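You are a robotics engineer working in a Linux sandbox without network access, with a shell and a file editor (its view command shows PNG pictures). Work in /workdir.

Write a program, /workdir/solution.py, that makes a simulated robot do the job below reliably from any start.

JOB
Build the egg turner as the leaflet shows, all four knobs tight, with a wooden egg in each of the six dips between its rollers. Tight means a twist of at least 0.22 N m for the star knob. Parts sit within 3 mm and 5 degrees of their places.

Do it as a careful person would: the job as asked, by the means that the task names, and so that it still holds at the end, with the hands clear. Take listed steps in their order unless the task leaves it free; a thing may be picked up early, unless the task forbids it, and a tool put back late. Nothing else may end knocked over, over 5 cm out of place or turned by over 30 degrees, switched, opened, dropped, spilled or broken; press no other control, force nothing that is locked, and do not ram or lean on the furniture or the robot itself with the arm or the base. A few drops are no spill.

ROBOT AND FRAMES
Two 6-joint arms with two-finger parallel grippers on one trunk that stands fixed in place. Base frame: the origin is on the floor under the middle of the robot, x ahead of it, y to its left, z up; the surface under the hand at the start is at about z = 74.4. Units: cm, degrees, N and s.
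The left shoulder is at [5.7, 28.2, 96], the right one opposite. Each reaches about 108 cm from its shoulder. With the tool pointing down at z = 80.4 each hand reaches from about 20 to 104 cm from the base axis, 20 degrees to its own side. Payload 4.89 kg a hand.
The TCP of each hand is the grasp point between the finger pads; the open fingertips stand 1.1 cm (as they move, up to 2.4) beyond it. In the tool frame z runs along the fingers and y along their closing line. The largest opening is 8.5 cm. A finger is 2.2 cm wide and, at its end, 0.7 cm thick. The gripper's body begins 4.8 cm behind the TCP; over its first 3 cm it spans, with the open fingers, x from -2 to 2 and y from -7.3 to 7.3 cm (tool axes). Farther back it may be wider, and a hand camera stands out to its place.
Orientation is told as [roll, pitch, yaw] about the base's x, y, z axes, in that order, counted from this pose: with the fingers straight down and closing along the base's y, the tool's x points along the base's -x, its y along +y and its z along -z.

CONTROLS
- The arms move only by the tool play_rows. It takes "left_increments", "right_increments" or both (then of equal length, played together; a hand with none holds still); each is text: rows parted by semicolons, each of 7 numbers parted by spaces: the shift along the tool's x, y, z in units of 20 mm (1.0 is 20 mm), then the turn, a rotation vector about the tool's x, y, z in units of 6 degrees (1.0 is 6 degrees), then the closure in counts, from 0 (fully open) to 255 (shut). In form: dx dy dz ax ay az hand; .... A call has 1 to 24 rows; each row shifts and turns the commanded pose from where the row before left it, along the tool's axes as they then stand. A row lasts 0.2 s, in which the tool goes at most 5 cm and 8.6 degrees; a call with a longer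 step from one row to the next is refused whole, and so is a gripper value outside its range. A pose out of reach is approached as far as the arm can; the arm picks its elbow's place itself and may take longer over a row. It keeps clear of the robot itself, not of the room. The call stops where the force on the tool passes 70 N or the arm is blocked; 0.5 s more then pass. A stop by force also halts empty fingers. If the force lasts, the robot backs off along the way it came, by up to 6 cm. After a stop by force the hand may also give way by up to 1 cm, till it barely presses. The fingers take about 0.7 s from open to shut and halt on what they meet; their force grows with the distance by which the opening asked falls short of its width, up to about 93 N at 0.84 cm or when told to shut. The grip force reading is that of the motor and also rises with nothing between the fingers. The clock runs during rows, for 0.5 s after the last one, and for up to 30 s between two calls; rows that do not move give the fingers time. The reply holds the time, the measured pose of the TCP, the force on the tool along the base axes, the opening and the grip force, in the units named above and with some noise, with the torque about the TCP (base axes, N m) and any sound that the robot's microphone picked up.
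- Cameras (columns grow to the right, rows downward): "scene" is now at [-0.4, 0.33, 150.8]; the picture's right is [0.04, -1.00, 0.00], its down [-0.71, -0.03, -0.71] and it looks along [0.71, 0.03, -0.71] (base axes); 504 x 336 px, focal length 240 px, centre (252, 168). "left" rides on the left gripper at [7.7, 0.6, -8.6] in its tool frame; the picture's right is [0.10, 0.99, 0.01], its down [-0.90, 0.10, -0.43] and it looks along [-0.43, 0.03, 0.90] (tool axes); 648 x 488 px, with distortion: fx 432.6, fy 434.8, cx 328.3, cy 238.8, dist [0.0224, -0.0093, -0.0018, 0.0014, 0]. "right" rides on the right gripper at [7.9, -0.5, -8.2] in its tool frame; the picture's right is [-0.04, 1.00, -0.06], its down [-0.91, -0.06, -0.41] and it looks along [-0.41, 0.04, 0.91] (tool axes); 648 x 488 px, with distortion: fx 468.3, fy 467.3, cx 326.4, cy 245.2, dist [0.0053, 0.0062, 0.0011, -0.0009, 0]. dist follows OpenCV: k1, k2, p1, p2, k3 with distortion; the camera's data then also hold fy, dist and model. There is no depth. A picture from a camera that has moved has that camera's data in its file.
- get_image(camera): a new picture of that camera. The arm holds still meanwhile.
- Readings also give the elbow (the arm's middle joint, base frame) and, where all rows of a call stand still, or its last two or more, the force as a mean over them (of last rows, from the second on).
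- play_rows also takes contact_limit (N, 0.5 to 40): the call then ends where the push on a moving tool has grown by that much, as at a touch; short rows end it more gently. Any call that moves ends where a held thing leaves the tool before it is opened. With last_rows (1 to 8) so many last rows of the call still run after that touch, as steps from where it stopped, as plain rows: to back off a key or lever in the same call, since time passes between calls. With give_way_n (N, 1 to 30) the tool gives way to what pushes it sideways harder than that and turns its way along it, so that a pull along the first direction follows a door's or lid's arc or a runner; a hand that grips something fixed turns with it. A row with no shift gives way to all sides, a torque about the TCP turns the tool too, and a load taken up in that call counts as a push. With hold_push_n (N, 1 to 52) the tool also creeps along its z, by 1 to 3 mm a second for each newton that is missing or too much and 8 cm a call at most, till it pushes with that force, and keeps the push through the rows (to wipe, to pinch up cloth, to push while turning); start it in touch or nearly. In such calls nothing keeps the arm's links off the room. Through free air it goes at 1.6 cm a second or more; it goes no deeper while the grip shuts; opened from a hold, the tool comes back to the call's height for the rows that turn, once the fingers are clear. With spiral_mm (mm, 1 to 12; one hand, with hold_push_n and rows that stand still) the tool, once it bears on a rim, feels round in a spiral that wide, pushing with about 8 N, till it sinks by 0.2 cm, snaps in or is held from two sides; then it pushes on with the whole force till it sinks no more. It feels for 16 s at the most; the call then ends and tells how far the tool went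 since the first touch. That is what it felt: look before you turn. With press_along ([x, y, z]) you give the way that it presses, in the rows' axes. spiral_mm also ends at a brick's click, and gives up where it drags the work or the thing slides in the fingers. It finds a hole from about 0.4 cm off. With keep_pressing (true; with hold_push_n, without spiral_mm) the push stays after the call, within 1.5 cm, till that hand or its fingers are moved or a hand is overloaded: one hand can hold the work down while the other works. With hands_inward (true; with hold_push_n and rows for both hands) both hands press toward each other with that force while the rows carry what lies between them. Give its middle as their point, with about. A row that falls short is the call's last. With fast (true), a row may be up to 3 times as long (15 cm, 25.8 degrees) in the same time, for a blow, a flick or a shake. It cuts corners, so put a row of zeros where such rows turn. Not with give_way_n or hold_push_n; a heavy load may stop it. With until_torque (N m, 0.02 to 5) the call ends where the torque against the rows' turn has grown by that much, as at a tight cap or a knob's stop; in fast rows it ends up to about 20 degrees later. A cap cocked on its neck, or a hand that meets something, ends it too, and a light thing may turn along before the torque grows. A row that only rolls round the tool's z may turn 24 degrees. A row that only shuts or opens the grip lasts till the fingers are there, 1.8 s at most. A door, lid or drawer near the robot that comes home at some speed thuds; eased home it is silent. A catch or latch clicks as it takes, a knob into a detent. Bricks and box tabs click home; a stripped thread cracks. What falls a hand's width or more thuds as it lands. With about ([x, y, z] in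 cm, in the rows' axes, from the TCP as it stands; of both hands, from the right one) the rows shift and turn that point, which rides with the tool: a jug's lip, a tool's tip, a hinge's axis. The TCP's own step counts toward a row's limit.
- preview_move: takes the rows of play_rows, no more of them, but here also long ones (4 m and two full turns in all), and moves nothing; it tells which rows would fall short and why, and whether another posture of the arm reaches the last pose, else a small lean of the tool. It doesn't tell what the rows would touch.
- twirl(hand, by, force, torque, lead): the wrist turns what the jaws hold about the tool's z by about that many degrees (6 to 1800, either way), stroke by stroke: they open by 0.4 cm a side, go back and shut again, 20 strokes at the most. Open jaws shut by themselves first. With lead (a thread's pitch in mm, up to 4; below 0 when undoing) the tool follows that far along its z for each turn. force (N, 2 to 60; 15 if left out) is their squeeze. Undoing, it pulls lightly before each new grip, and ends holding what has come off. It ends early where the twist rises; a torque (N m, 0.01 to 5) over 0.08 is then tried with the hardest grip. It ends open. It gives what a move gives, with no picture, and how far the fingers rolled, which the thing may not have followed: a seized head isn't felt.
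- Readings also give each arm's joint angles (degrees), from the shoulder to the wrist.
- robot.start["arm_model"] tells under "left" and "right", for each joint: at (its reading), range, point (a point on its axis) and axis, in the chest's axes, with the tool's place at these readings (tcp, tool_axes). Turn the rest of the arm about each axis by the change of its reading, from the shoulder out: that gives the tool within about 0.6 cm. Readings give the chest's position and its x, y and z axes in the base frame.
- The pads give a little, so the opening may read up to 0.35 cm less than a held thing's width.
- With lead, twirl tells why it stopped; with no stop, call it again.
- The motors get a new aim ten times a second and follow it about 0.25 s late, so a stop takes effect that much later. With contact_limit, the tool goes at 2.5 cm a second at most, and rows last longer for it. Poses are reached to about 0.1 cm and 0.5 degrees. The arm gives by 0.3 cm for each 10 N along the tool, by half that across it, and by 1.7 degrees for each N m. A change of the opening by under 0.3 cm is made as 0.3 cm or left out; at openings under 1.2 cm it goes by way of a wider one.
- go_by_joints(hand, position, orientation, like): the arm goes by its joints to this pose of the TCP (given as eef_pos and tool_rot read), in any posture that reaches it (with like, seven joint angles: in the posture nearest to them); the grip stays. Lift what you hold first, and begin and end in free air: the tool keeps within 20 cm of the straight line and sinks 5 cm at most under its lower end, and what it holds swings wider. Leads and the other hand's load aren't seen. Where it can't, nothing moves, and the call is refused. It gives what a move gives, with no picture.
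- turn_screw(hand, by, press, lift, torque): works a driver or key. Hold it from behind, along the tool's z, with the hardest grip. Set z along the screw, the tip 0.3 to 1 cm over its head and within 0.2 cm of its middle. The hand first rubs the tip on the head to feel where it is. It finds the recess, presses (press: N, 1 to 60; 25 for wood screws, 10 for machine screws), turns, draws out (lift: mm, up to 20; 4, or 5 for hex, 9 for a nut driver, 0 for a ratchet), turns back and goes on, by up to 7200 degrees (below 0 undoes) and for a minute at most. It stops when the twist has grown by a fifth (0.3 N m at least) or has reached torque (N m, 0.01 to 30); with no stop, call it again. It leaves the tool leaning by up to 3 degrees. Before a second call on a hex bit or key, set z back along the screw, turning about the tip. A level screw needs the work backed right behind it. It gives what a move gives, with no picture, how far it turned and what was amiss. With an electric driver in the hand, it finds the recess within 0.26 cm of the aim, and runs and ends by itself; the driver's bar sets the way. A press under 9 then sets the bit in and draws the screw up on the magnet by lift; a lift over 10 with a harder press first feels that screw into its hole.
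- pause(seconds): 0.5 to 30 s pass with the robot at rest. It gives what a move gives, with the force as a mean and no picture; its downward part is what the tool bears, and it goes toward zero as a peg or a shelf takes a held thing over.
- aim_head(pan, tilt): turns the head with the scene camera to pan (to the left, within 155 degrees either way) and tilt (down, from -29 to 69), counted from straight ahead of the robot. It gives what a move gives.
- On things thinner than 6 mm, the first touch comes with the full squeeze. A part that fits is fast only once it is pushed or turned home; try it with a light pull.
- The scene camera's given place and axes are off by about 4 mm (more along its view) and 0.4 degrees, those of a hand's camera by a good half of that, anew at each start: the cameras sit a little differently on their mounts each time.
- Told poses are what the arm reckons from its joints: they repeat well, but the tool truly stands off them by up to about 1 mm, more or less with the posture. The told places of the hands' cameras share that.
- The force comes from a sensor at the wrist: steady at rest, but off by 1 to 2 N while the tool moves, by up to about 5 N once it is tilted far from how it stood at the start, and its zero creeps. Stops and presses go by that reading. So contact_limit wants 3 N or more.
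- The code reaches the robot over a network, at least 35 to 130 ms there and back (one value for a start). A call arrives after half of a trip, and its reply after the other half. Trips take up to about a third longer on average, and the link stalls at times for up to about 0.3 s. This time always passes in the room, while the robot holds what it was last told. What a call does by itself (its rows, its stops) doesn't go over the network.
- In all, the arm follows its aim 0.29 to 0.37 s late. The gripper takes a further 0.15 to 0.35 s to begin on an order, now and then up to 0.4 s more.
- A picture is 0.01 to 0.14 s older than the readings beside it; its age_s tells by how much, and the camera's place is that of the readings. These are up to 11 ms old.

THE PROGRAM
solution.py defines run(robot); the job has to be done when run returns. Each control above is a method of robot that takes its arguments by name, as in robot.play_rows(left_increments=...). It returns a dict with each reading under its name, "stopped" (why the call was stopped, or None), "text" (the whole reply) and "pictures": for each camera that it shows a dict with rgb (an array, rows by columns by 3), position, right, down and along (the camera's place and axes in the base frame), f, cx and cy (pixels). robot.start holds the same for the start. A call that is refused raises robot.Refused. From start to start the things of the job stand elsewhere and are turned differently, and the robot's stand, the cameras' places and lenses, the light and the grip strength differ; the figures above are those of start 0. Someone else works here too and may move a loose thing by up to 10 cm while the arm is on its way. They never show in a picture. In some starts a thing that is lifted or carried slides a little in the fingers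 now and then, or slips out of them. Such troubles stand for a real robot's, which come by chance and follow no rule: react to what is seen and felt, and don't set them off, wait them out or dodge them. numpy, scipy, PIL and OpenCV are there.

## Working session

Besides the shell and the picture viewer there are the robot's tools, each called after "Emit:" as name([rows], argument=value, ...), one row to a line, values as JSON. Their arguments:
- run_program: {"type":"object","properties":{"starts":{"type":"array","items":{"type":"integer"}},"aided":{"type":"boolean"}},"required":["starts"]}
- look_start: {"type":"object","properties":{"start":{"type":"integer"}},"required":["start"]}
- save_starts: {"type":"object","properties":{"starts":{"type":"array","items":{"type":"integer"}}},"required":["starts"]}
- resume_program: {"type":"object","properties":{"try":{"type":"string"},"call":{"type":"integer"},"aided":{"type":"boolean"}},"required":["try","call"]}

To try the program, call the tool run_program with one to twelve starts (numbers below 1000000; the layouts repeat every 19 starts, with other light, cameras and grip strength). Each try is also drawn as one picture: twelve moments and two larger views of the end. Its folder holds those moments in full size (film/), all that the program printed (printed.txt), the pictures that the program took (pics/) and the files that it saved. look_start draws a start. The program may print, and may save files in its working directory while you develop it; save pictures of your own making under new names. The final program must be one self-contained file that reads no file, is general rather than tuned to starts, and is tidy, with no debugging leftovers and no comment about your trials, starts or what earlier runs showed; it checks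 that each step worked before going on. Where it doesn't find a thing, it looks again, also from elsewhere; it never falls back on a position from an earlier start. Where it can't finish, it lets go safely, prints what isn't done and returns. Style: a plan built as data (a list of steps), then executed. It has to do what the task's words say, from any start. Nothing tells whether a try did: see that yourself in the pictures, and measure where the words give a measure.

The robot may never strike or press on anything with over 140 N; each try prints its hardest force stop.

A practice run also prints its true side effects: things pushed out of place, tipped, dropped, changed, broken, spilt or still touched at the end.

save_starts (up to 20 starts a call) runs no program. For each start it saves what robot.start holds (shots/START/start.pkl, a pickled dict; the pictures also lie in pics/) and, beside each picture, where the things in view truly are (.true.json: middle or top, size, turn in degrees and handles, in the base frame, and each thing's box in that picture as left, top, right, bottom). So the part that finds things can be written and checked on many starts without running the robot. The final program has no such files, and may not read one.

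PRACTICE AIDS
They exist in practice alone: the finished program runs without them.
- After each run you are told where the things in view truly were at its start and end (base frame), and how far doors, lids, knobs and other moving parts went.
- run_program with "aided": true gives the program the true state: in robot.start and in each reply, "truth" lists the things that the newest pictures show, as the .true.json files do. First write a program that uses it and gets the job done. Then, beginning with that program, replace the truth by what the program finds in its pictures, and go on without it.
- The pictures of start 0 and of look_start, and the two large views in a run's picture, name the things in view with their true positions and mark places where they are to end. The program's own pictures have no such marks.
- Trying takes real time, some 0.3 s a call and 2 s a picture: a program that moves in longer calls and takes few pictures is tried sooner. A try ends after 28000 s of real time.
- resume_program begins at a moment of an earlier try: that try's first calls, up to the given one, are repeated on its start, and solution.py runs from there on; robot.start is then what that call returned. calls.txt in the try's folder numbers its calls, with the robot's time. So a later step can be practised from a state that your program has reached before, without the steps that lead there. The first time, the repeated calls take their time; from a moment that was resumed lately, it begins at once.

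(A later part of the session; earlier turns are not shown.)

```bash
cd /workdir && ls && wc -l src/* && cat src/00_head.py src/10_shapes.py src/20_vision.py
```

```text
mk.py
pics
runs
shots
show.py
solution.py
src
start0
tmp
   93 src/00_head.py
  114 src/10_shapes.py
  247 src/20_vision.py
  140 src/30_arm.py
  126 src/40_parts.py
  123 src/50_bench.py
   91 src/60_holds.py
  266 src/70_job.py
   68 src/80_plan.py
 1268 total
"""Build the egg turner from its leaflet and lay a wooden egg in each dip.

The parts are found with the hand cameras, by colour first and then by fitting
edge models. PLAN, at the end of the file, lists the steps in the leaflet's order.
Units are cm, degrees and N; a pose is a 4 x 4 matrix in the base frame.
"""
import itertools
from dataclasses import dataclass, field

import cv2
import numpy as np
from scipy.spatial import ConvexHull
from scipy.spatial.transform import Rotation


class Trouble(Exception):
    """A step did not go as it should."""


# ---------------------------------------------------------------- poses

def shift(x=0.0, y=0.0, z=0.0):
    pose = np.eye(4)
    pose[:3, 3] = x, y, z
    return pose


def turn(roll=0.0, pitch=0.0, yaw=0.0):
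    pose = np.eye(4)
    pose[:3, :3] = Rotation.from_euler("xyz", [roll, pitch, yaw], degrees=True).as_matrix()
    return pose


def twist(step):
    """The pose made of a shift and a rotation vector (six numbers)."""
    pose = shift(*step[:3])
    pose[:3, :3] = Rotation.from_rotvec(step[3:6], degrees=True).as_matrix()
    return pose


def rotation_vector(pose):
    return Rotation.from_matrix(pose[:3, :3]).as_rotvec(degrees=True)


def inv(pose):
    return np.linalg.inv(pose)


def carry(pose, points):
    return np.asarray(points, float) @ pose[:3, :3].T + pose[:3, 3]


def place_of(pose):
    return pose[:3, 3].copy()


def yaw_of(pose):
    return np.degrees(np.arctan2(pose[1, 0], pose[0, 0]))


def tilt_of(pose):
    return np.degrees(np.arccos(np.clip(pose[2, 2], -1, 1)))


def levelled(pose):
    return shift(*place_of(pose)) @ turn(yaw=yaw_of(pose))


def raised(pose, by):
    return shift(z=by) @ pose


def at_height(pose, z):
    return raised(pose, z - pose[2, 3])


def apart(a, b):
    """The level distance between two poses."""
    return np.hypot(*(a[:2, 3] - b[:2, 3]))


def wrap(angle, period=360.0):
    return (angle + period / 2) % period - period / 2


def unit(vectors):
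    vectors = np.asarray(vectors, float)
    return vectors / (np.linalg.norm(vectors, axis=-1, keepdims=True) + 1e-12)


DOWN = np.diag([-1.0, 1.0, -1.0, 1.0])  # the tool at roll = pitch = yaw = 0


# ---------------------------------------------------------------- edge models

TABLE, PALE, WHITE, WOOD, BLUE, RED, BLACK, PLAIN, BORE = range(9)  # the tones of surfaces


@dataclass
class Shape:
    """Points on a thing's edges, and convex solids that hide what is behind them.

    A row of edges holds a point, its tangent, the normals of its two faces, whether
    the edge also shows when both faces are in view, and the first face's tone.
    """
    edges: np.ndarray = field(default_factory=lambda: np.zeros((0, 14)))
    solids: list = field(default_factory=list)

    def __add__(self, other):
        return Shape(np.vstack([self.edges, other.edges]), self.solids + other.solids)

    def moved(self, pose, scale=1.0):
        edges = self.edges.copy()
        edges[:, :3] = carry(pose, scale * edges[:, :3])
        for k in (3, 6, 9):
            edges[:, k:k + 3] = edges[:, k:k + 3] @ pose[:3, :3].T
        return Shape(edges, [ConvexHull(carry(pose, scale * s.points)) for s in self.solids])

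    def bulk(self):
        return Shape(solids=self.solids)

    def corners(self):
        return np.vstack([solid.points for solid in self.solids])

    def distance(self, points):
        """About how far the nearest of the points is from the solids."""
        planes = [solid.equations for solid in self.solids]
        starts = np.cumsum([0] + [len(rows) for rows in planes[:-1]])
        heights = np.c_[points, np.ones(len(points))] @ np.vstack(planes).T
        return np.maximum.reduceat(heights, starts, axis=1).min()

    def seen_from(self, eye):
        """The edges that show from a point."""
        sight = eye - self.edges[:, :3]
        first = (sight * self.edges[:, 6:9]).sum(1) > 0
        second = (sight * self.edges[:, 9:12]).sum(1) > 0
        edges = self.edges[(first != second) | (first & (self.edges[:, 12] > 0))]
        for solid in self.solids:
            normals, offsets = solid.equations[:, :3], solid.equations[:, 3] + 0.04
            start, end = edges[:, :3] @ normals.T + offsets, normals @ eye + offsets
            cut = start / (start - end + 1e-12)
            enters = np.where(start > end, cut, 0).max(1).clip(0)
            leaves = np.where(start < end, cut, 1).min(1).clip(None, 1)
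            edges = edges[enters >= leaves]
        return edges


def edge(a, b, first, second, crease, tone, spacing=0.4):
    a, b = np.array(a, float), np.array(b, float)
    count = max(1, int(np.linalg.norm(b - a) / spacing + 0.37))
    return [[*(a + (b - a) * (k + 0.5) / count), *unit(b - a), *first, *second, crease, tone]
            for k in range(count)]


def block(x0, x1, y0, y1, z0, z1):
    return Shape(solids=[ConvexHull(list(itertools.product((x0, x1), (y0, y1), (z0, z1))))])


def prism(outline, low, high, tone, crease=False, top_only=False):
    """The edges of an anticlockwise outline drawn out along z."""
    corners = np.array(outline, float)
    ahead = unit(np.roll(corners, -1, 0) - corners)
    sides = np.c_[ahead[:, 1], -ahead[:, 0], np.zeros(len(ahead))]
    rows = []
    for k, (a, b) in enumerate(zip(corners, np.roll(corners, -1, 0))):
        rows += edge([*a, high], [*b, high], (0, 0, 1), sides[k], crease, tone)
        if not top_only:
            rows += edge([*a, low], [*b, low], sides[k], (0, 0, -1), False, tone)
            if np.cross(sides[k - 1], sides[k])[2] > 0:
                rows += edge([*a, low], [*a, high], sides[k - 1], sides[k], False, tone)
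    return Shape(np.array(rows))


def oblong(x, y):
    return [(-x, -y), (x, -y), (x, y), (-x, y)]


def ring(count, phase=0.0):
    angles = (np.arange(count) + phase) * 2 * np.pi / count
    return np.c_[np.cos(angles), np.sin(angles)]


def lathe(profile, tone, facets=36):
    """A thing turned about z; the profile lists (z, radius) upward."""
    rows, solids = [], []
    spokes, before, after = ring(facets), ring(facets, -0.5), ring(facets, 0.5)
    for (z0, r0), (z1, r1) in zip(profile, profile[1:]):
        out, up = unit([z1 - z0, r0 - r1])
        for spoke, a, b in zip(spokes, before, after):
            rows += edge([*(r0 * spoke), z0], [*(r1 * spoke), z1],
                         [*(out * a), up], [*(out * b), up], False, tone)
        solids.append(ConvexHull([[*(r * s), z] for z, r in ((z0, r0), (z1, r1)) for s in ring(12)]))
    for (z, r), (z1, r1), way in ((profile[0], profile[1], -1), (profile[-1], profile[-2], 1)):
        out, up = unit([abs(z1 - z), way * (r1 - r)])
        for x, y in ring(int(8 + 10 * r)):
            rows.append([r * x, r * y, z, -y, x, 0, 0, 0, way, out * x, out * y, up, False, tone])
    return Shape(np.array(rows), solids)


def bore(x, low, high, radius, tone):
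    """The rims of an upright hole; of a deep, dark one only the upper rim shows."""
    rows = []
    for c, s in ring(28):
        rows.append([x + radius * c, radius * s, high, -s, c, 0, 0, 0, 1, -c, -s, 0, tone == BORE, tone])
        if tone != BORE:
            rows.append([x + radius * c, radius * s, low, -s, c, 0, -c, -s, 0, 0, 0, -1, False, tone])
    return Shape(np.array(rows))


# ---------------------------------------------------------------- pictures

def ramp(values, zero, one):
    return np.clip((values - zero) / (one - zero), 0, 1)


def tip_length(opening):
    """How far the fingertips stand beyond the TCP."""
    return np.sqrt(5.7 ** 2 - (opening / 2 - 0.63) ** 2) - 3.3


def finger_solids(opening):
    """Corner points of the fingers and their links, in the tool frame."""
    half, tip = opening / 2, tip_length(opening)
    pad = [(half - 0.1, tip + 0.1), (half + 0.8, tip + 0.1), (half + 1.8, tip - 1.0),
           (half + 2.0, tip - 4.0), (half - 0.1, tip - 4.0)]
    link = [(half - 0.1, tip - 3.6), (half + 3.4, tip - 3.6), (half + 4.5, -7.0), (0.3, -7.0)]
    return [np.array([(x, side * y, z) for x in (-width, width) for y, z in outline])
            for side in (-1, 1) for outline, width in ((pad, 1.3), (link, 2.1))]


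@dataclass
class Camera:
    """What is learnt about a hand's camera: its true seat, and the table's colour in it."""
    seat: np.ndarray = field(default_factory=lambda: np.eye(4))
    table: np.ndarray = None


class View:
    """A picture from a hand's camera."""

    def __init__(self, picture, camera, tool, opening):
        self.camera, self.tool = camera, tool
        self.told = shift(*picture["position"])
        self.told[:3, :3] = np.array([picture[k] for k in ("right", "down", "along")]).T
        self.focal = np.array([picture["f"], picture.get("fy", picture["f"])])
        self.centre = np.array([picture["cx"], picture["cy"]])
        self.distortion = np.array(picture.get("dist", np.zeros(5)))
        self.rgb = cv2.GaussianBlur(np.asarray(picture["rgb"], np.float32), (0, 0), 0.7)
        self.clear = np.zeros(self.rgb.shape[:2], np.float32)
        self.clear[3:-3, 3:-3] = 1
        self.cover(carry(tool, points) for points in finger_solids(opening))
        self._tones = None

    @property
    def pose(self):
        return self.told @ self.camera.seat

    def pixels(self, points):
        """The pixels of points that are given in the camera's frame."""
        depth = np.maximum(points[..., 2], 0.3)
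        x, y = (np.clip(points[..., k] / depth, -9, 9) for k in (0, 1))
        k1, k2, p1, p2, k3 = self.distortion
        r2 = np.minimum(x * x + y * y, 1.5)
        gain = 1 + r2 * (k1 + r2 * (k2 + r2 * k3)) + 2 * (p1 * y + p2 * x)
        return np.stack([x * gain + p2 * r2, y * gain + p1 * r2], -1) * self.focal + self.centre

    def project(self, points):
        return self.pixels(carry(inv(self.pose), points))

    def cover(self, solids):
        """Leave out the pixels behind these convex sets of points."""
        for points in solids:
            hull = cv2.convexHull(self.project(points).round().astype(np.int32))
            cv2.fillConvexPoly(self.clear, hull, 0)
            cv2.polylines(self.clear, [hull], True, 0, 9)

    def normal_colours(self):
        """Redness, blueness and brightness of each pixel, counted from the table's."""
        logs = np.log(self.rgb + 8) - self.camera.table
        return logs[..., 0] - logs[..., 1], logs[..., 2] - logs[..., 1], logs[..., 1]

    @property
    def tones(self):
        """For each tone, how much each pixel looks like it (0 to 1)."""
        if self._tones is None:
            red, blue, light = self.normal_colours()
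            is_blue = ramp(blue - red, 0.18, 0.34)
            self._tones = {
                TABLE: ramp(red, 0.14, 0.07) * (1 - is_blue) * ramp(light, -1.2, -0.8) * ramp(light, 0.4, 0.25),
                PALE: ramp(light, 0.0, 0.3) * ramp(red - blue, 0.42, 0.3) * ramp(red + blue, 0.03, 0.13)
                      * (1 - is_blue),
                WHITE: ramp(light, -0.5, -0.2) * ramp(red - blue, 0.36, 0.24) * ramp(red + blue, 0.06, 0.16)
                       * (1 - is_blue),
                WOOD: ramp(red - blue, 0.2, 0.36) * ramp(red, 0.12, 0.26) * ramp(red, 0.85, 0.7),
                BLUE: is_blue,
                RED: ramp(red, 0.55, 0.8),
                BLACK: ramp(light - 1.5 * np.clip(red + blue, 0, 0.25), -0.5, -0.8)
                       * ramp(np.abs(red - blue - 0.05), 0.35, 0.2),
                PLAIN: np.ones_like(light),
                BORE: np.ones_like(light),
            }
        return self._tones


def table_colour(views):
    """The logarithm of the table's colour; the table is the greenest large thing in view."""
    logs = np.log(np.vstack([view.rgb[view.clear > 0][::11] for view in views]) + 8)
    hues = logs - logs[:, 1:2]
    green = -hues[:, ::2].max(1)
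    chosen = green > np.quantile(green, 0.85)
    for _ in range(3):
        chosen = np.linalg.norm(hues - np.median(hues[chosen], 0), axis=1) < 0.07
    return np.median(logs[chosen], 0)


def sample(image, pixels):
    pixels = pixels.astype(np.float32)
    return cv2.remap(image, pixels[..., 0], pixels[..., 1], cv2.INTER_LINEAR,
                     borderMode=cv2.BORDER_REPLICATE)


def match_edges(view, shape, to_camera, span):
    """Look for the shape's edges within span pixels of where they should show.

    Gives the model's points, their normals in the picture, the pixels found, and
    how sure each of them is.
    """
    edges = shape.seen_from(inv(to_camera)[:3, 3])
    points, tones = edges[:, :3], edges[:, 13]
    at = view.pixels(carry(to_camera, points))
    keep = carry(to_camera, points)[:, 2] > 1
    if keep.any():
        keep &= sample(view.clear, at[None])[0] > 0.99
    if not keep.any():
        return np.zeros((0, 3)), np.zeros((0, 2)), np.zeros((0, 2)), np.zeros(0)
    edges, points, tones, at = edges[keep], points[keep], tones[keep], at[keep]
    along = unit(view.pixels(carry(to_camera, points + 0.02 * edges[:, 3:6])) - at)
    normal = along[:, ::-1] * [1, -1]
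    outward = edges[:, 9:12] + edges[:, 6:9] * (edges[:, 12:13] == 0)
    normal *= np.sign(((view.pixels(carry(to_camera, points + 0.02 * outward)) - at) * normal).sum(1))[:, None]

    steps = np.arange(-span - 3, span + 3.1, 0.5)
    line = at[:, None] + steps[None, :, None] * normal[:, None]
    colour = sum(sample(view.rgb, line + k * along[:, None]) for k in (-1, 0, 1)) / 3
    like = np.zeros(line.shape[:2])
    for tone in np.unique(tones):
        like[tones == tone] = sample(view.tones[int(tone)], line[tones == tone])
    change = colour[:, 8:-4] - colour[:, 4:-8]
    grey = change.mean(2)
    slope = np.sqrt(grey ** 2 + 4 * ((change - grey[..., None]) ** 2).mean(2))
    inside, outside = like[:, :-12], like[:, 12:]
    fitting = inside * (1 - 0.75 * outside)
    fitting[tones == PLAIN] = 1
    fitting[tones == BORE] = grey[tones == BORE] < 0
    fitting[tones == PALE] *= grey[tones == PALE] < 0
    peak = np.zeros(slope.shape, bool)
    peak[:, 1:-1] = (slope[:, 1:-1] >= slope[:, :-2]) & (slope[:, 1:-1] > slope[:, 2:])
    strength = peak * fitting * slope / (colour[:, 6:-6].mean(2) + 25)
    best = (strength * np.exp(-0.7 * (steps[6:-6] / span) ** 2)).argmax(1).clip(1, slope.shape[1] - 2)
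    rows = np.arange(len(best))
    before, top, after = (slope[rows, best + k] for k in (-1, 0, 1))
    between = np.clip(0.25 * (before - after) / (before - 2 * top + after - 1e-6), -0.5, 0.5)
    found = at + (steps[6:-6][best] + between)[:, None] * normal
    return points, normal, found, ramp(strength[rows, best], 0.015, 0.06)


@dataclass
class Fit:
    pose: np.ndarray
    support: float   # the share of the edges in view that were found in place
    count: int       # how many were in view
    scale: float
    seat: np.ndarray


def fit_shape(shape, pose, views, slack, spans=(12, 6, 3, 2)):
    """Move the shape until its edges lie on those in the views.

    slack tells how far each unknown may be off (0 holds it): the shift and the turn
    in the shape's own axes, then its scale, then the shift and turn of the camera's seat.
    """
    slack = np.r_[slack, np.zeros(13 - len(slack))]
    free = np.flatnonzero(slack)
    unknowns = np.zeros(13)

    def to_cameras(x):
        thing = pose @ twist(x[:6]) @ np.diag([1 + x[6]] * 3 + [1])
        seat = twist(x[7:])
        return [inv(view.pose @ seat) @ thing for view in views]

    def misses(x):
        return np.concatenate([((view.pixels(carry(to_camera, points)) - found) * normal).sum(1)
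                               for view, to_camera, (points, normal, found, _)
                               in zip(views, to_cameras(x), matches)])

    for span in spans:
        matches = [match_edges(view, shape, to_camera, span)
                   for view, to_camera in zip(views, to_cameras(unknowns))]
        sure = np.concatenate([match[3] for match in matches])
        for width in (0.7, 0.4, 0.25):
            miss = misses(unknowns)
            slopes = np.array([misses(unknowns + 1e-4 * np.eye(13)[k]) - miss for k in free]) / 1e-4
            weighted = slopes * sure / (1 + (miss / (width * span + 0.2)) ** 2) ** 2
            prior = 1 / slack[free] ** 2
            unknowns[free] -= np.linalg.solve(weighted @ slopes.T + np.diag(prior),
                                              weighted @ miss + prior * unknowns[free])
    support = (sure * ramp(np.abs(misses(unknowns)), spans[-1] + 0.5, spans[-1] / 2)).sum() / max(len(sure), 1)
    return Fit(pose @ twist(unknowns[:6]), support, len(sure), 1 + unknowns[6], twist(unknowns[7:]))


# ---------------------------------------------------------------- maps of the table

CELL = 0.25
MAP = np.stack(np.meshgrid(np.arange(48, 128, CELL), np.arange(-66, 82, CELL), indexing="ij"), -1)


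def map_layers(views, tone, z):
    """A tone on the level plane at height z, and where it is seen, for each view."""
    points = np.dstack([MAP, np.full(MAP.shape[:2], z)])
    pixels = [view.project(points) for view in views]
    seen = np.array([sample(view.clear, at) for view, at in zip(views, pixels)])
    return seen * [sample(view.tones[tone], at) for view, at in zip(views, pixels)], seen


def stencil(outline, yaw):
    corners = carry(turn(yaw=yaw), np.c_[outline, np.zeros(len(outline))])[:, 1::-1] / CELL
    half = int(np.linalg.norm(corners, axis=1).max()) + 2
    image = np.zeros((2 * half + 1,) * 2, np.uint8)
    cv2.fillPoly(image, [((corners + half) * 16).round().astype(np.int32)], 1, shift=4)
    return image.astype(np.float32) / image.sum()


def likely_poses(kind, views, z, limit):
    """The level poses at height z where the views show the kind's colours best."""
    layers = {}
    for tone, height, _, _ in kind.patches:
        if (tone, height) not in layers:
            values, seen = map_layers(views, tone, z + height)
            layers[tone, height] = (values.sum(0) / (seen.sum(0) + 0.05)).astype(np.float32)
    best, yaws = np.full(MAP.shape[:2], -9.0), np.zeros(MAP.shape[:2])
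    for yaw in kind.yaws:
        score = sum(weight * cv2.filter2D(layers[tone, height], -1, stencil(outline, yaw))
                    for tone, height, weight, outline in kind.patches)
        yaws[score > best] = yaw
        best = np.maximum(best, score)
    poses = []
    while len(poses) < limit and best.max() > 0.2:
        cell = np.unravel_index(best.argmax(), best.shape)
        poses.append(shift(*MAP[cell], z) @ turn(yaw=yaws[cell]))
        local = np.abs((MAP - MAP[cell]) @ poses[-1][:2, :2])
        best[(local < kind.room).all(-1)] = -9
    return poses
```

```bash
cd /workdir && cat src/30_arm.py src/40_parts.py
```

```text
# ---------------------------------------------------------------- arms

WIDE_OPEN = 8.52
STRETCH = 81.0       # how far the wrist may get from the shoulder's axis
SPIN = 172.0         # how far the last joint may turn either way


class Arm:
    """One arm with its gripper and camera. It keeps count of the commanded pose."""

    def __init__(self, link, name):
        self.link, self.name = link, name
        self.side = 1 if name == "left" else -1
        self.camera = Camera()
        self.aim = self.pose
        self.asked = WIDE_OPEN
        model = link.robot.start["arm_model"][name]
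        points, axes = np.array(model["point"]), np.array(model["axis"])
        self.shoulder = points[0] + link.reply["chest position"]
        self.side_step = abs((points[5] - points[0]) @ axes[1])
        self.wrist_step = abs((points[6] - points[5]) @ axes[5])
        self.tool_length = abs((model["tcp"] - points[5]) @ axes[6])

    def reading(self, what):
        return self.link.reply[f"{self.name}_{what}"]

    @property
    def pose(self):
        return shift(*self.reading("eef_pos")) @ turn(*self.reading("tool_rot")) @ DOWN

    @property
    def opening(self):
        return self.reading("grip_width")

    def posture(self, pose):
        """For a tool pose: the arm's stretch, its heading and the last joint's angle."""
        wrist = place_of(pose) - self.tool_length * pose[:3, 2] - self.shoulder
        heading = np.arctan2(wrist[1], wrist[0]) + self.side * np.arcsin(self.side_step / np.hypot(*wrist[:2]))
        plane = np.array([[np.cos(heading), np.sin(heading), 0], [0, 0, 1]])
        x, y, z = (plane @ pose[:3, :3]).T
        ahead = np.array([-z[1], z[0]]) / np.hypot(*z)
        stretch = np.hypot(*(plane @ wrist - self.wrist_step * ahead))
        spin = np.arctan2(-y @ ahead, -x @ ahead)
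        return stretch, np.degrees(heading), np.degrees(spin)

    def reaches(self, pose, spare=0.0):
        stretch, _, spin = self.posture(pose)
        return stretch < STRETCH - spare and abs(spin) < SPIN - 5 * spare

    def within_reach(self, pose):
        """The pose, drawn level toward the shoulder as far as it has to be."""
        inward = unit((self.shoulder - place_of(pose)) * [1, 1, 0])
        while self.posture(pose)[0] > STRETCH + 0.35:
            pose = shift(*(0.1 * inward)) @ pose
        return pose

    def line(self, start, end, step):
        """Poses from start to end that keep the last joint within its range."""
        def parts(pose):
            _, heading, spin = self.posture(pose)
            yaw = heading + spin + wrap(np.degrees(np.arctan2(-pose[0, 1], pose[1, 1])) - heading - spin)
            return np.r_[place_of(pose), rotation_vector(turn(yaw=-yaw) @ pose @ DOWN), yaw]

        first, change = parts(start), parts(end) - parts(start)
        count = int(max(np.linalg.norm(change[:3]) / step, np.linalg.norm(change[3:]) / 8.0)) + 1
        while True:
            poses = [self.within_reach(shift(*x[:3]) @ turn(yaw=x[6]) @ twist([0, 0, 0, *x[3:6]]) @ DOWN)
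                     for x in first + np.arange(1, count + 1)[:, None] / count * change]
            if all(np.linalg.norm(place_of(a - b)) < 4.9 for a, b in zip([start] + poses, poses)):
                return poses
            count += 1

    def rows(self, poses):
        closure = int(round(np.clip((WIDE_OPEN - self.asked) * 30, 0, 255)))
        steps = [inv(a) @ b for a, b in zip([self.aim] + poses, poses)]
        self.aim = poses[-1]
        return "; ".join(" ".join(f"{v:.5f}" for v in (*place_of(step) / 2, *rotation_vector(step) / 6))
                         + f" {closure}" for step in steps)

    def play(self, poses, **options):
        return self.link.play({self: poses}, **options)

    def path(self, waypoints, step=4.0):
        return [pose for a, b in zip([self.aim, *waypoints], waypoints) for pose in self.line(a, b, step)]

    def go(self, *waypoints, step=4.0):
        """Move through free air."""
        stopped = self.play(self.path(waypoints, step))
        if stopped:
            raise Trouble(f"the {self.name} arm was stopped: {stopped}")
        off = np.r_[place_of(self.aim - self.pose), rotation_vector(self.aim @ inv(self.pose))]
        play = np.repeat([0.06, 0.28], 3)
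        excess = twist(np.clip(off, -play, play) - off)
        self.aim = self.aim.copy()
        self.aim[:3, 3] += excess[:3, 3]
        self.aim[:3, :3] = excess[:3, :3] @ self.aim[:3, :3]

    def feel(self, target, force, step=0.45):
        """Move until a touch; tells whether there was one."""
        return bool(self.play(self.path([target], step), contact_limit=force))

    def grip(self, opening):
        self.asked = opening
        self.play([self.aim])
        return self.opening

    def look(self):
        picture = self.link.robot.get_image(camera=self.name)["pictures"][self.name]
        return View(picture, self.camera, self.pose, self.opening)


class Link:
    """The calls to the robot, and its last readings."""

    def __init__(self, robot):
        self.robot, self.reply = robot, robot.start

    def call(self, control, **arguments):
        try:
            self.reply = getattr(self.robot, control)(**arguments)
        except self.robot.Refused as refusal:
            raise Trouble(f"{control} was refused: {refusal}") from refusal
        return self.reply

    def play(self, paths, **options):
        """Play equally long lists of poses, one for each arm; tells why they stopped, if they did."""
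        for first in range(0, len(next(iter(paths.values()))), 24):
            rows = {f"{arm.name}_increments": arm.rows(poses[first:first + 24]) for arm, poses in paths.items()}
            stopped = "refused"
            try:
                stopped = self.call("play_rows", **rows, **options)["stopped"]
            finally:
                if stopped:
                    for arm in paths:
                        arm.aim = arm.pose
            if stopped:
                return stopped
        return None


# ---------------------------------------------------------------- the kit, at scale 1

# In the board's frame the origin is under its middle, x runs along the rails and y toward the posts.
BOARD_TOP, RAIL_TOP, STRIP_TOP, STUD_TOP, POST_TOP = 1.8, 5.4, 6.5, 7.3, 7.45
STUD_X, PLAIN_ROW, POST_ROW, BAR_ROW = 13.5, -9.7, 6.9, 9.4
NOTCHES = (-9.3, -3.1, 3.1, 9.3)
AXLE_HEIGHT, ROLLER_ROW, WAIST, WHEEL = 4.7, -1.4, 3.5, 10.8


def board_shape():
    shape = prism(oblong(16, 11.4), 0, BOARD_TOP, PALE, crease=True, top_only=True)
    shape += block(-16, 16, -11.4, 11.4, 0, BOARD_TOP)
    for x, y in itertools.product((-STUD_X, STUD_X), (PLAIN_ROW, POST_ROW)):
        shape += lathe([(BOARD_TOP, 0.297), (STUD_TOP, 0.297)], PLAIN).moved(shift(x, y))
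    fork = [(1.38, BOARD_TOP), (1.38, POST_TOP), (0.9, POST_TOP), (0.7, POST_TOP - 0.25), (0.7, 6.0)]
    post = prism(fork + [(-x, z) for x, z in fork[::-1]], -0.58, 0.58, PLAIN)
    for x0, x1, top in ((-1.38, 1.38, 6.0), (-1.38, -0.7, POST_TOP), (0.7, 1.38, POST_TOP)):
        post += block(x0, x1, BOARD_TOP, top, -0.58, 0.58)
    for x in (-6.2, 6.2):
        shape += post.moved(shift(x, BAR_ROW) @ turn(90, 0, 90))
    return shape


def rail_shape():
    notch = [(0.78, 3.58), (0.58, 3.33), (0.58, 2.4), (-0.58, 2.4), (-0.58, 3.33), (-0.78, 3.58)]
    outline = [(-14.8, 3.58), (-14.8, 0.04), (14.8, 0.04), (14.8, 3.58)]
    outline += [(at + x, z) for at in NOTCHES[::-1] for x, z in notch]
    shape = prism(outline, -0.895, 0.895, WOOD).moved(turn(roll=90)) + block(-14.8, 14.8, -0.9, 0.9, 0, 2.4)
    for x0, x1 in zip((-15.45, *NOTCHES), (*NOTCHES, 15.45)):
        shape += block(x0 + 0.65, x1 - 0.65, -0.9, 0.9, 0, 3.52)
    return sum((bore(x, 0.1, 3.5, 0.372, BORE) for x in (-STUD_X, STUD_X)), shape)


def strip_shape():
    shape = prism(oblong(14.81, 0.895), 0.05, 1.07, BLUE) + block(0.42 - STUD_X, STUD_X - 0.42, -0.86, 0.86, 0.05, 1.07)
    for half in (turn(), turn(yaw=180)):
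        shape += (block(-14.77, 14.77, 0.42, 0.86, 0.05, 1.07) + block(STUD_X + 0.42, 14.77, -0.86, 0.86, 0.05, 1.07)
                  + bore(STUD_X, 0.25, 0.92, 0.388, BLUE)).moved(half)
    return shape


def bar_shape():
    quarter = [(8.05, -0.585), (8.05, -1.08), (8.8, -1.08), (8.8, -0.585), (11.49, -0.585)]
    half = [(-x, y) for x, y in quarter[::-1]] + quarter
    return (prism(half + [(-x, -y) for x, y in half], 0.04, 1.17, RED)
            + block(-11.49, 11.49, -0.585, 0.585, 0.04, 1.17)
            + block(8.05, 8.8, -1.08, 1.08, 0.04, 1.17) + block(-8.8, -8.05, -1.08, 1.08, 0.04, 1.17)
            + lathe([(1.2, 0.6), (2.3, 1.0), (3.2, 0.6)], WOOD).bulk())


def roller_shape():
    body = [(-7, 2.22), (-WAIST, 1.63), (0, 2.22), (WAIST, 1.63), (7, 2.22)]
    return (lathe([(-9.2, 0.49), (-7, 0.49)], PLAIN) + lathe(body, PLAIN) + lathe([(7, 0.49), (10, 0.49)], PLAIN)
            + lathe([(10, 1.59), (11.56, 1.59)], BLACK)).moved(turn(pitch=90))


def knob_shape():
    star = ring(36) * np.tile([1.508, 1.408, 1.268, 1.228, 1.268, 1.408], 6)[:, None]
    return (prism(star, 1.25, 2.3, BLACK) + lathe([(1.25, 1.27), (2.3, 1.27)], BLACK).bulk()
            + lathe([(0, 0.9), (0.8, 0.9)], BLACK))


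def egg_shape():
    angles = np.radians(np.linspace(-80, 80, 21))
    profile = zip(2.64 * np.sin(angles), 1.97 * np.cos(angles) * (1 - 0.106 * np.sin(angles)))
    return lathe(list(profile), WHITE).moved(turn(pitch=90))


def tray_shape():
    return prism(oblong(18.45, 3.16), 0, 1.35, WOOD) + block(-18.45, 18.45, -3.16, 3.16, 0, 1.35)


def patch(tone, height, outline, margin, weight=1.0):
    """A tone that fills an outline but not the margin round it."""
    outline = np.array(outline, float)
    middle = outline.mean(0)
    growth = 1 + margin / np.abs(outline - middle).max(0)
    share = 1 / (growth.prod() - 1)
    return [(tone, height, weight * (1 + share), outline),
            (tone, height, -weight * (1 + share), middle + (outline - middle) * growth)]


@dataclass(eq=False)
class Kind:
    """A kind of thing. Its x axis is its long one."""
    name: str
    number: int      # how many the kit has
    shape: Shape
    rest: float      # the height of its origin over the table
    patches: list    # its colours seen from above: tone, height, weight, outline
    yaws: range      # the turns at which to look for these
    room: tuple      # how far apart two finds have to be, along and across
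    tries: list      # the poses, counted from a find, at which to begin a fit
    slack: tuple     # how unsure its pose is before a fit


def make_kit(scale):
    """The kinds by name, at the size that they have here."""
    flat = (1, 1, 0.02, 0, 0, 3)
    both_ways = [turn(), turn(yaw=180)]
    lengthwise = [shift(x) for x in (0, -1, 1, -2.2, 2.2)]
    body = np.array(oblong(7, 1.9)) - [WHEEL, 0]
    kinds = [
        Kind("board", 1, board_shape(), 0.0, patch(PALE, BOARD_TOP, oblong(16, 11.4), 2.0),
             range(0, 180, 4), (17, 13), both_ways, flat),
        Kind("tray", 1, tray_shape(), 0.0,
             patch(TABLE, 1.3, oblong(18.3, 3.1), 1.2, -0.7) + patch(WOOD, 1.3, oblong(18.3, 3.1), 1.2, 0.6),
             range(0, 180, 2), (20, 5), lengthwise, flat),
        Kind("rail", 2, rail_shape(), 0.0, patch(WOOD, 2.2, oblong(14.8, 1.1), 2.0),
             range(0, 180, 2), (24, 2.1), lengthwise, flat),
        Kind("strip", 2, strip_shape(), 0.0, patch(BLUE, 0.7, oblong(14.8, 0.9), 1.2),
             range(0, 180, 2), (24, 1.8), lengthwise, flat),
        Kind("bar", 1, bar_shape(), 0.0, patch(RED, 0.7, oblong(11.5, 0.7), 1.2),
             range(0, 180, 2), (20, 3), lengthwise, flat),
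        Kind("roller", 4, roller_shape(), 2.6, patch(BLACK, 0.0, oblong(1.0, 1.6), 1.2, 0.8)
             + [(WOOD, 0.5, 0.15, body), (TABLE, 0.5, -0.4, body)], range(0, 360, 6), (3, 3.5),
             [turn(yaw=yaw) @ shift(-WHEEL * scale) for yaw in range(-32, 33, 4)], (1, 1, 0.3, 0, 1, 5)),
        Kind("knob", 4, knob_shape(), 0.0, patch(BLACK, 1.8, 1.4 * ring(16), 1.2),
             range(1), (2.2, 2.2), [turn(yaw=yaw) for yaw in (0, 20, 40)], (1, 1, 0.02, 0, 0, 20)),
        Kind("egg", 6, egg_shape(), 2.4, patch(WHITE, 0.0, ring(16) * [2.6, 1.95], 1.0),
             range(0, 180, 15), (3.8, 3.2), both_ways, (1, 1, 0.4, 0, 5, 20)),
    ]
    for kind in kinds:
        kind.shape, kind.rest = kind.shape.moved(np.eye(4), scale), scale * kind.rest
        kind.patches = [(tone, scale * z, weight, scale * outline) for tone, z, weight, outline in kind.patches]
    return {kind.name: kind for kind in kinds}
```

```bash
cd /workdir && cat src/50_bench.py src/60_holds.py
```

```text
# ---------------------------------------------------------------- what is where

@dataclass(eq=False)
class Thing:
    kind: Kind
    pose: np.ndarray

    def shape(self):
        return self.kind.shape.moved(self.pose)


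def best_views(views, shape, pose, number):
    """The views that show most of the shape."""
    points = carry(pose, shape.edges[:, :3])[None]
    return sorted(views, key=lambda view: -sample(view.clear, view.project(points)).mean()
                  + 0.003 * apart(view.pose, pose))[:number]


class Bench:
    """What is known of the table and the things on it."""

    def __init__(self):
        self.scale = 1.0
        self.kit = make_kit(self.scale)
        self.board = None
        self.back = None     # the x beyond which the leaflet stands
        self.bare = None     # see bare_table
        self.loose = []      # things on the table, in the base frame
        self.seated = {}     # parts by their seats, in the board's frame

    @property
    def table(self):
        return self.board[2, 3]

    @property
    def front(self):
        """The middle of the board's near edge, with x pointing across the board."""
        return min((self.board @ turn(yaw=yaw) @ shift(-11.4 * self.scale) for yaw in (90, -90)),
                   key=lambda pose: pose[0, 3])

    def sized(self, seat):
        return shift(*(self.scale * np.array(seat[:3]))) @ turn(yaw=seat[3])

    def place(self, seat):
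        return self.board @ self.sized(seat)

    def seated_shape(self):
        return sum((thing.shape() for thing in self.seated.values()), Shape())

    def obstacles(self, without=None):
        built = (self.kit["board"].shape + self.seated_shape()).bulk().moved(self.board)
        built += block(3, 30, -40, 40, 3, 35).moved(shift(self.back, self.board[1, 3], self.table))
        return sum((thing.shape().bulk() for thing in self.loose if thing is not without), built)

    def find_board(self, views, height):
        """Search the views for the board; tells whether it is there."""
        kind = self.kit["board"]
        shape = kind.shape + self.seated_shape()
        slack = kind.slack if self.board is not None else (1, 1, 0.5, 0, 0, 3, 0.05)
        fits = [fit_shape(shape, pose @ change, views, slack, (24, 12, 6, 3, 2))
                for pose in likely_poses(kind, views, height, 3) for change in kind.tries]
        fits = [fit for fit in fits if fit.count > 100 and fit.support > 0.7]
        if fits:
            fit = max(fits, key=lambda fit: fit.support)
            self.board = fit.pose
            self.resize(fit.scale)
        return bool(fits)

    def resize(self, factor):
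        self.scale *= factor
        if factor != 1:
            self.kit = make_kit(self.scale)

    def calibrate(self, camera, views, board_top):
        """Learn a camera's seat and the kit's size from views of the board, whose top has been felt."""
        for spans in ((16, 8, 4, 3), (4, 3, 2)):
            fit = fit_shape(self.kit["board"].shape, at_height(self.board, board_top - BOARD_TOP * self.scale),
                            views, (1, 1, 0, 0, 0, 3, 0.05, 0.3, 0.3, 0.3, 0.4, 0.4, 0.4), spans)
            self.board, camera.seat = fit.pose, camera.seat @ fit.seat
            self.resize(fit.scale)
        if fit.support < 0.7:
            raise Trouble("the views of the board do not agree")

    def track_board(self, views):
        """Follow the board's small moves. The parts on it help to find it, but have some play."""
        own, seated = self.kit["board"].shape, self.seated_shape()
        for spans in ((10, 5, 3), (40, 20, 10, 5, 3)):
            whole = fit_shape(own + seated, self.board, views, (0.1, 0.1, 0, 0, 0, 0.5), spans)
            if whole.support > 0.6:
                start = whole.pose if apart(whole.pose, self.board) > 0.2 else self.board
                fit = fit_shape(own + seated.bulk(), start, views, (0.03, 0.03, 0, 0, 0, 0.1), (6, 3, 2))
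                note("board", whole.support, fit.support, fit.count, inv(self.board) @ fit.pose)
                self.board = fit.pose
                return
        raise Trouble("the board is not where it was")

    def find(self, kind, views):
        """The loose things of a kind that the views show, the surest first."""
        fits = []
        for pose in likely_poses(kind, views, self.table + kind.rest, kind.number + 3):
            near = best_views(views, kind.shape, pose @ kind.tries[0], 3)
            rough = max((fit_shape(kind.shape, pose @ change, near[:2], kind.slack, (12, 5, 2))
                         for change in kind.tries), key=lambda fit: fit.support)
            fits.append(fit_shape(kind.shape, rough.pose, near, kind.slack, (4, 2)))
        taken = [self.board @ thing.pose for thing in self.seated.values() if thing.kind is kind]
        found = []
        for fit in sorted(fits, key=lambda fit: -fit.support * fit.count / (fit.count + 10)):
            others = taken + [thing.pose for thing in found]
            alone = all((np.abs(place_of(inv(fit.pose) @ other)[:2]) > kind.room).any() for other in others)
            if fit.support > 0.7 and fit.count > 25 and alone and len(others) < kind.number:
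                found.append(Thing(kind, fit.pose))
        return found

    def bare_table(self, views):
        """A map of how far it is from each cell to anything but bare table."""
        bare = cv2.medianBlur(map_layers(views, TABLE, self.table)[0].max(0).astype(np.float32), 3) > 0.5
        return CELL * cv2.distanceTransform(bare.astype(np.uint8), cv2.DIST_L2, 5)


def on_map(layer, points):
    return sample(layer, ((points[..., :2] - MAP[0, 0]) / CELL)[None, :, ::-1])[0]


# ---------------------------------------------------------------- choosing a hold

@dataclass
class Grip:
    """A way to take a part, in the part's frame."""
    x: float
    z: float         # x and z give the point between the pads
    yaw: float       # at 0 the fingers close across the part, with the camera toward its -x
    width: float
    depth: float     # how far the fingertips pass the point
    floor: float     # how far under the point their corners may get when the hand leans
    cost: float = 0.0
    drop: float = 0.0  # how far over its seat the part is let go, to keep the fingers clear

    def tool(self, scale, lean):
        sine, cosine = np.sin(np.radians(abs(lean))), np.cos(np.radians(lean))
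        depth = min(self.depth, (scale * self.floor - 1.1 * sine) / cosine)
        return (shift(scale * self.x, 0, scale * self.z) @ turn(0, -lean, self.yaw)
                @ shift(z=tip_length(scale * self.width) - depth) @ DOWN)


@dataclass
class Hold:
    """A part, the hand that takes it, and how."""
    arm: Arm
    thing: Thing
    tool: np.ndarray   # the tool's pose in the part's frame
    width: float
    opening: float     # of the fingers as they come and go
    yaw: float         # by which the part is turned at its goal
    drop: float
    cost: float

    def tool_at(self, goal):
        return goal @ turn(yaw=self.yaw) @ self.tool


def gripper_points(opening):
    """Points on the outside of the fingers, the gripper and its camera, in the tool frame."""
    half, tip = opening / 2, tip_length(opening)
    outline = [(1.1, half, tip), (1.1, half + 0.7, tip), (1.1, half + 1.5, tip - 0.7),
               (1.1, half + 1.6, tip - 2.0), (1.1, half + 1.8, tip - 3.4), (2.0, half + 2.4, tip - 4.8),
               (2.0, half / 2 + 5.2, -4.8), (2.0, 2.5, -4.8), (2.0, 0.0, -4.8)]
    fingers = [(x, side * y, z) for width, y, z in outline for x in (-width, 0, width) for side in (-1, 1)]
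    return np.array(fingers + list(itertools.product(np.arange(-8, 11.1, 1.0), (-2, 0, 2), (-8.0, -11.0))))


def choose_hold(bench, arms, step, things, goal, turns):
    """The easiest way to bring one of the things to the goal, or None."""
    def usable(arm, tool, height):
        return arm.reaches(tool) and arm.reaches(raised(tool, height))

    holds = []
    for arm, grip, lean in itertools.product(arms, step.grips, range(-36, 37, 6)):
        tool, width = grip.tool(bench.scale, lean), bench.scale * grip.width
        yaws = [yaw for yaw in turns
                if all(usable(arm, goal @ turn(yaw=yaw - swept) @ tool, step.hover) for swept in step.sweep)]
        for thing in things if yaws else ():
            if usable(arm, levelled(thing.pose) @ tool, 2.5):
                for yaw, gap in itertools.product(yaws, (0.3, 0.55)):
                    spin = abs(arm.posture(goal @ turn(yaw=yaw) @ tool)[2])
                    cost = grip.cost + turns[yaw] + (lean / 20) ** 2 + (spin / 200) ** 2 - gap
                    holds.append(Hold(arm, thing, tool, width, width + 2 * gap, yaw, grip.drop, cost))

    best, others = None, {thing: bench.obstacles(without=thing) for thing in things}
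    for hold in sorted(holds, key=lambda hold: hold.cost):
        if best and hold.cost >= best.cost:
            break
        points = gripper_points(hold.opening)
        taking = carry(levelled(hold.thing.pose) @ hold.tool, points)
        leaving = carry(raised(hold.tool_at(goal), hold.drop), points)
        for room in (others[hold.thing].distance(taking), others[hold.thing].distance(leaving)):
            hold.cost += 0.5 * ramp(room, 0.8, 0.3) + 8 * ramp(room, 0.3, -0.5)
        if not best or hold.cost < best.cost:
            best = hold
    return best


def choose_stroke(bench, arm, grip, knob):
    """The tool's poses, in the knob's frame, for the longest clockwise stroke that the arm can make."""
    obstacles, points = bench.obstacles(), gripper_points(grip.width + 1.2)
    choices = itertools.product((180, 120, 60), range(0, 43, 6), range(0, 360, 60))
    for span, lean, yaw in sorted(choices, key=lambda choice: choice[1] - choice[0] / 6):
        tool = turn(yaw=yaw) @ grip.tool(bench.scale, lean)
        stroke = [turn(yaw=-angle) @ tool for angle in np.linspace(0, span, span // 60 * 7 + 1)]
        if all(arm.reaches(knob @ pose) and (knob @ pose)[0, 0] < 0.5 for pose in stroke) and all(
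                obstacles.distance(carry(knob @ pose, points)) > 0.3 for pose in stroke):
            return stroke, span
    raise Trouble("the knob is out of reach")
```

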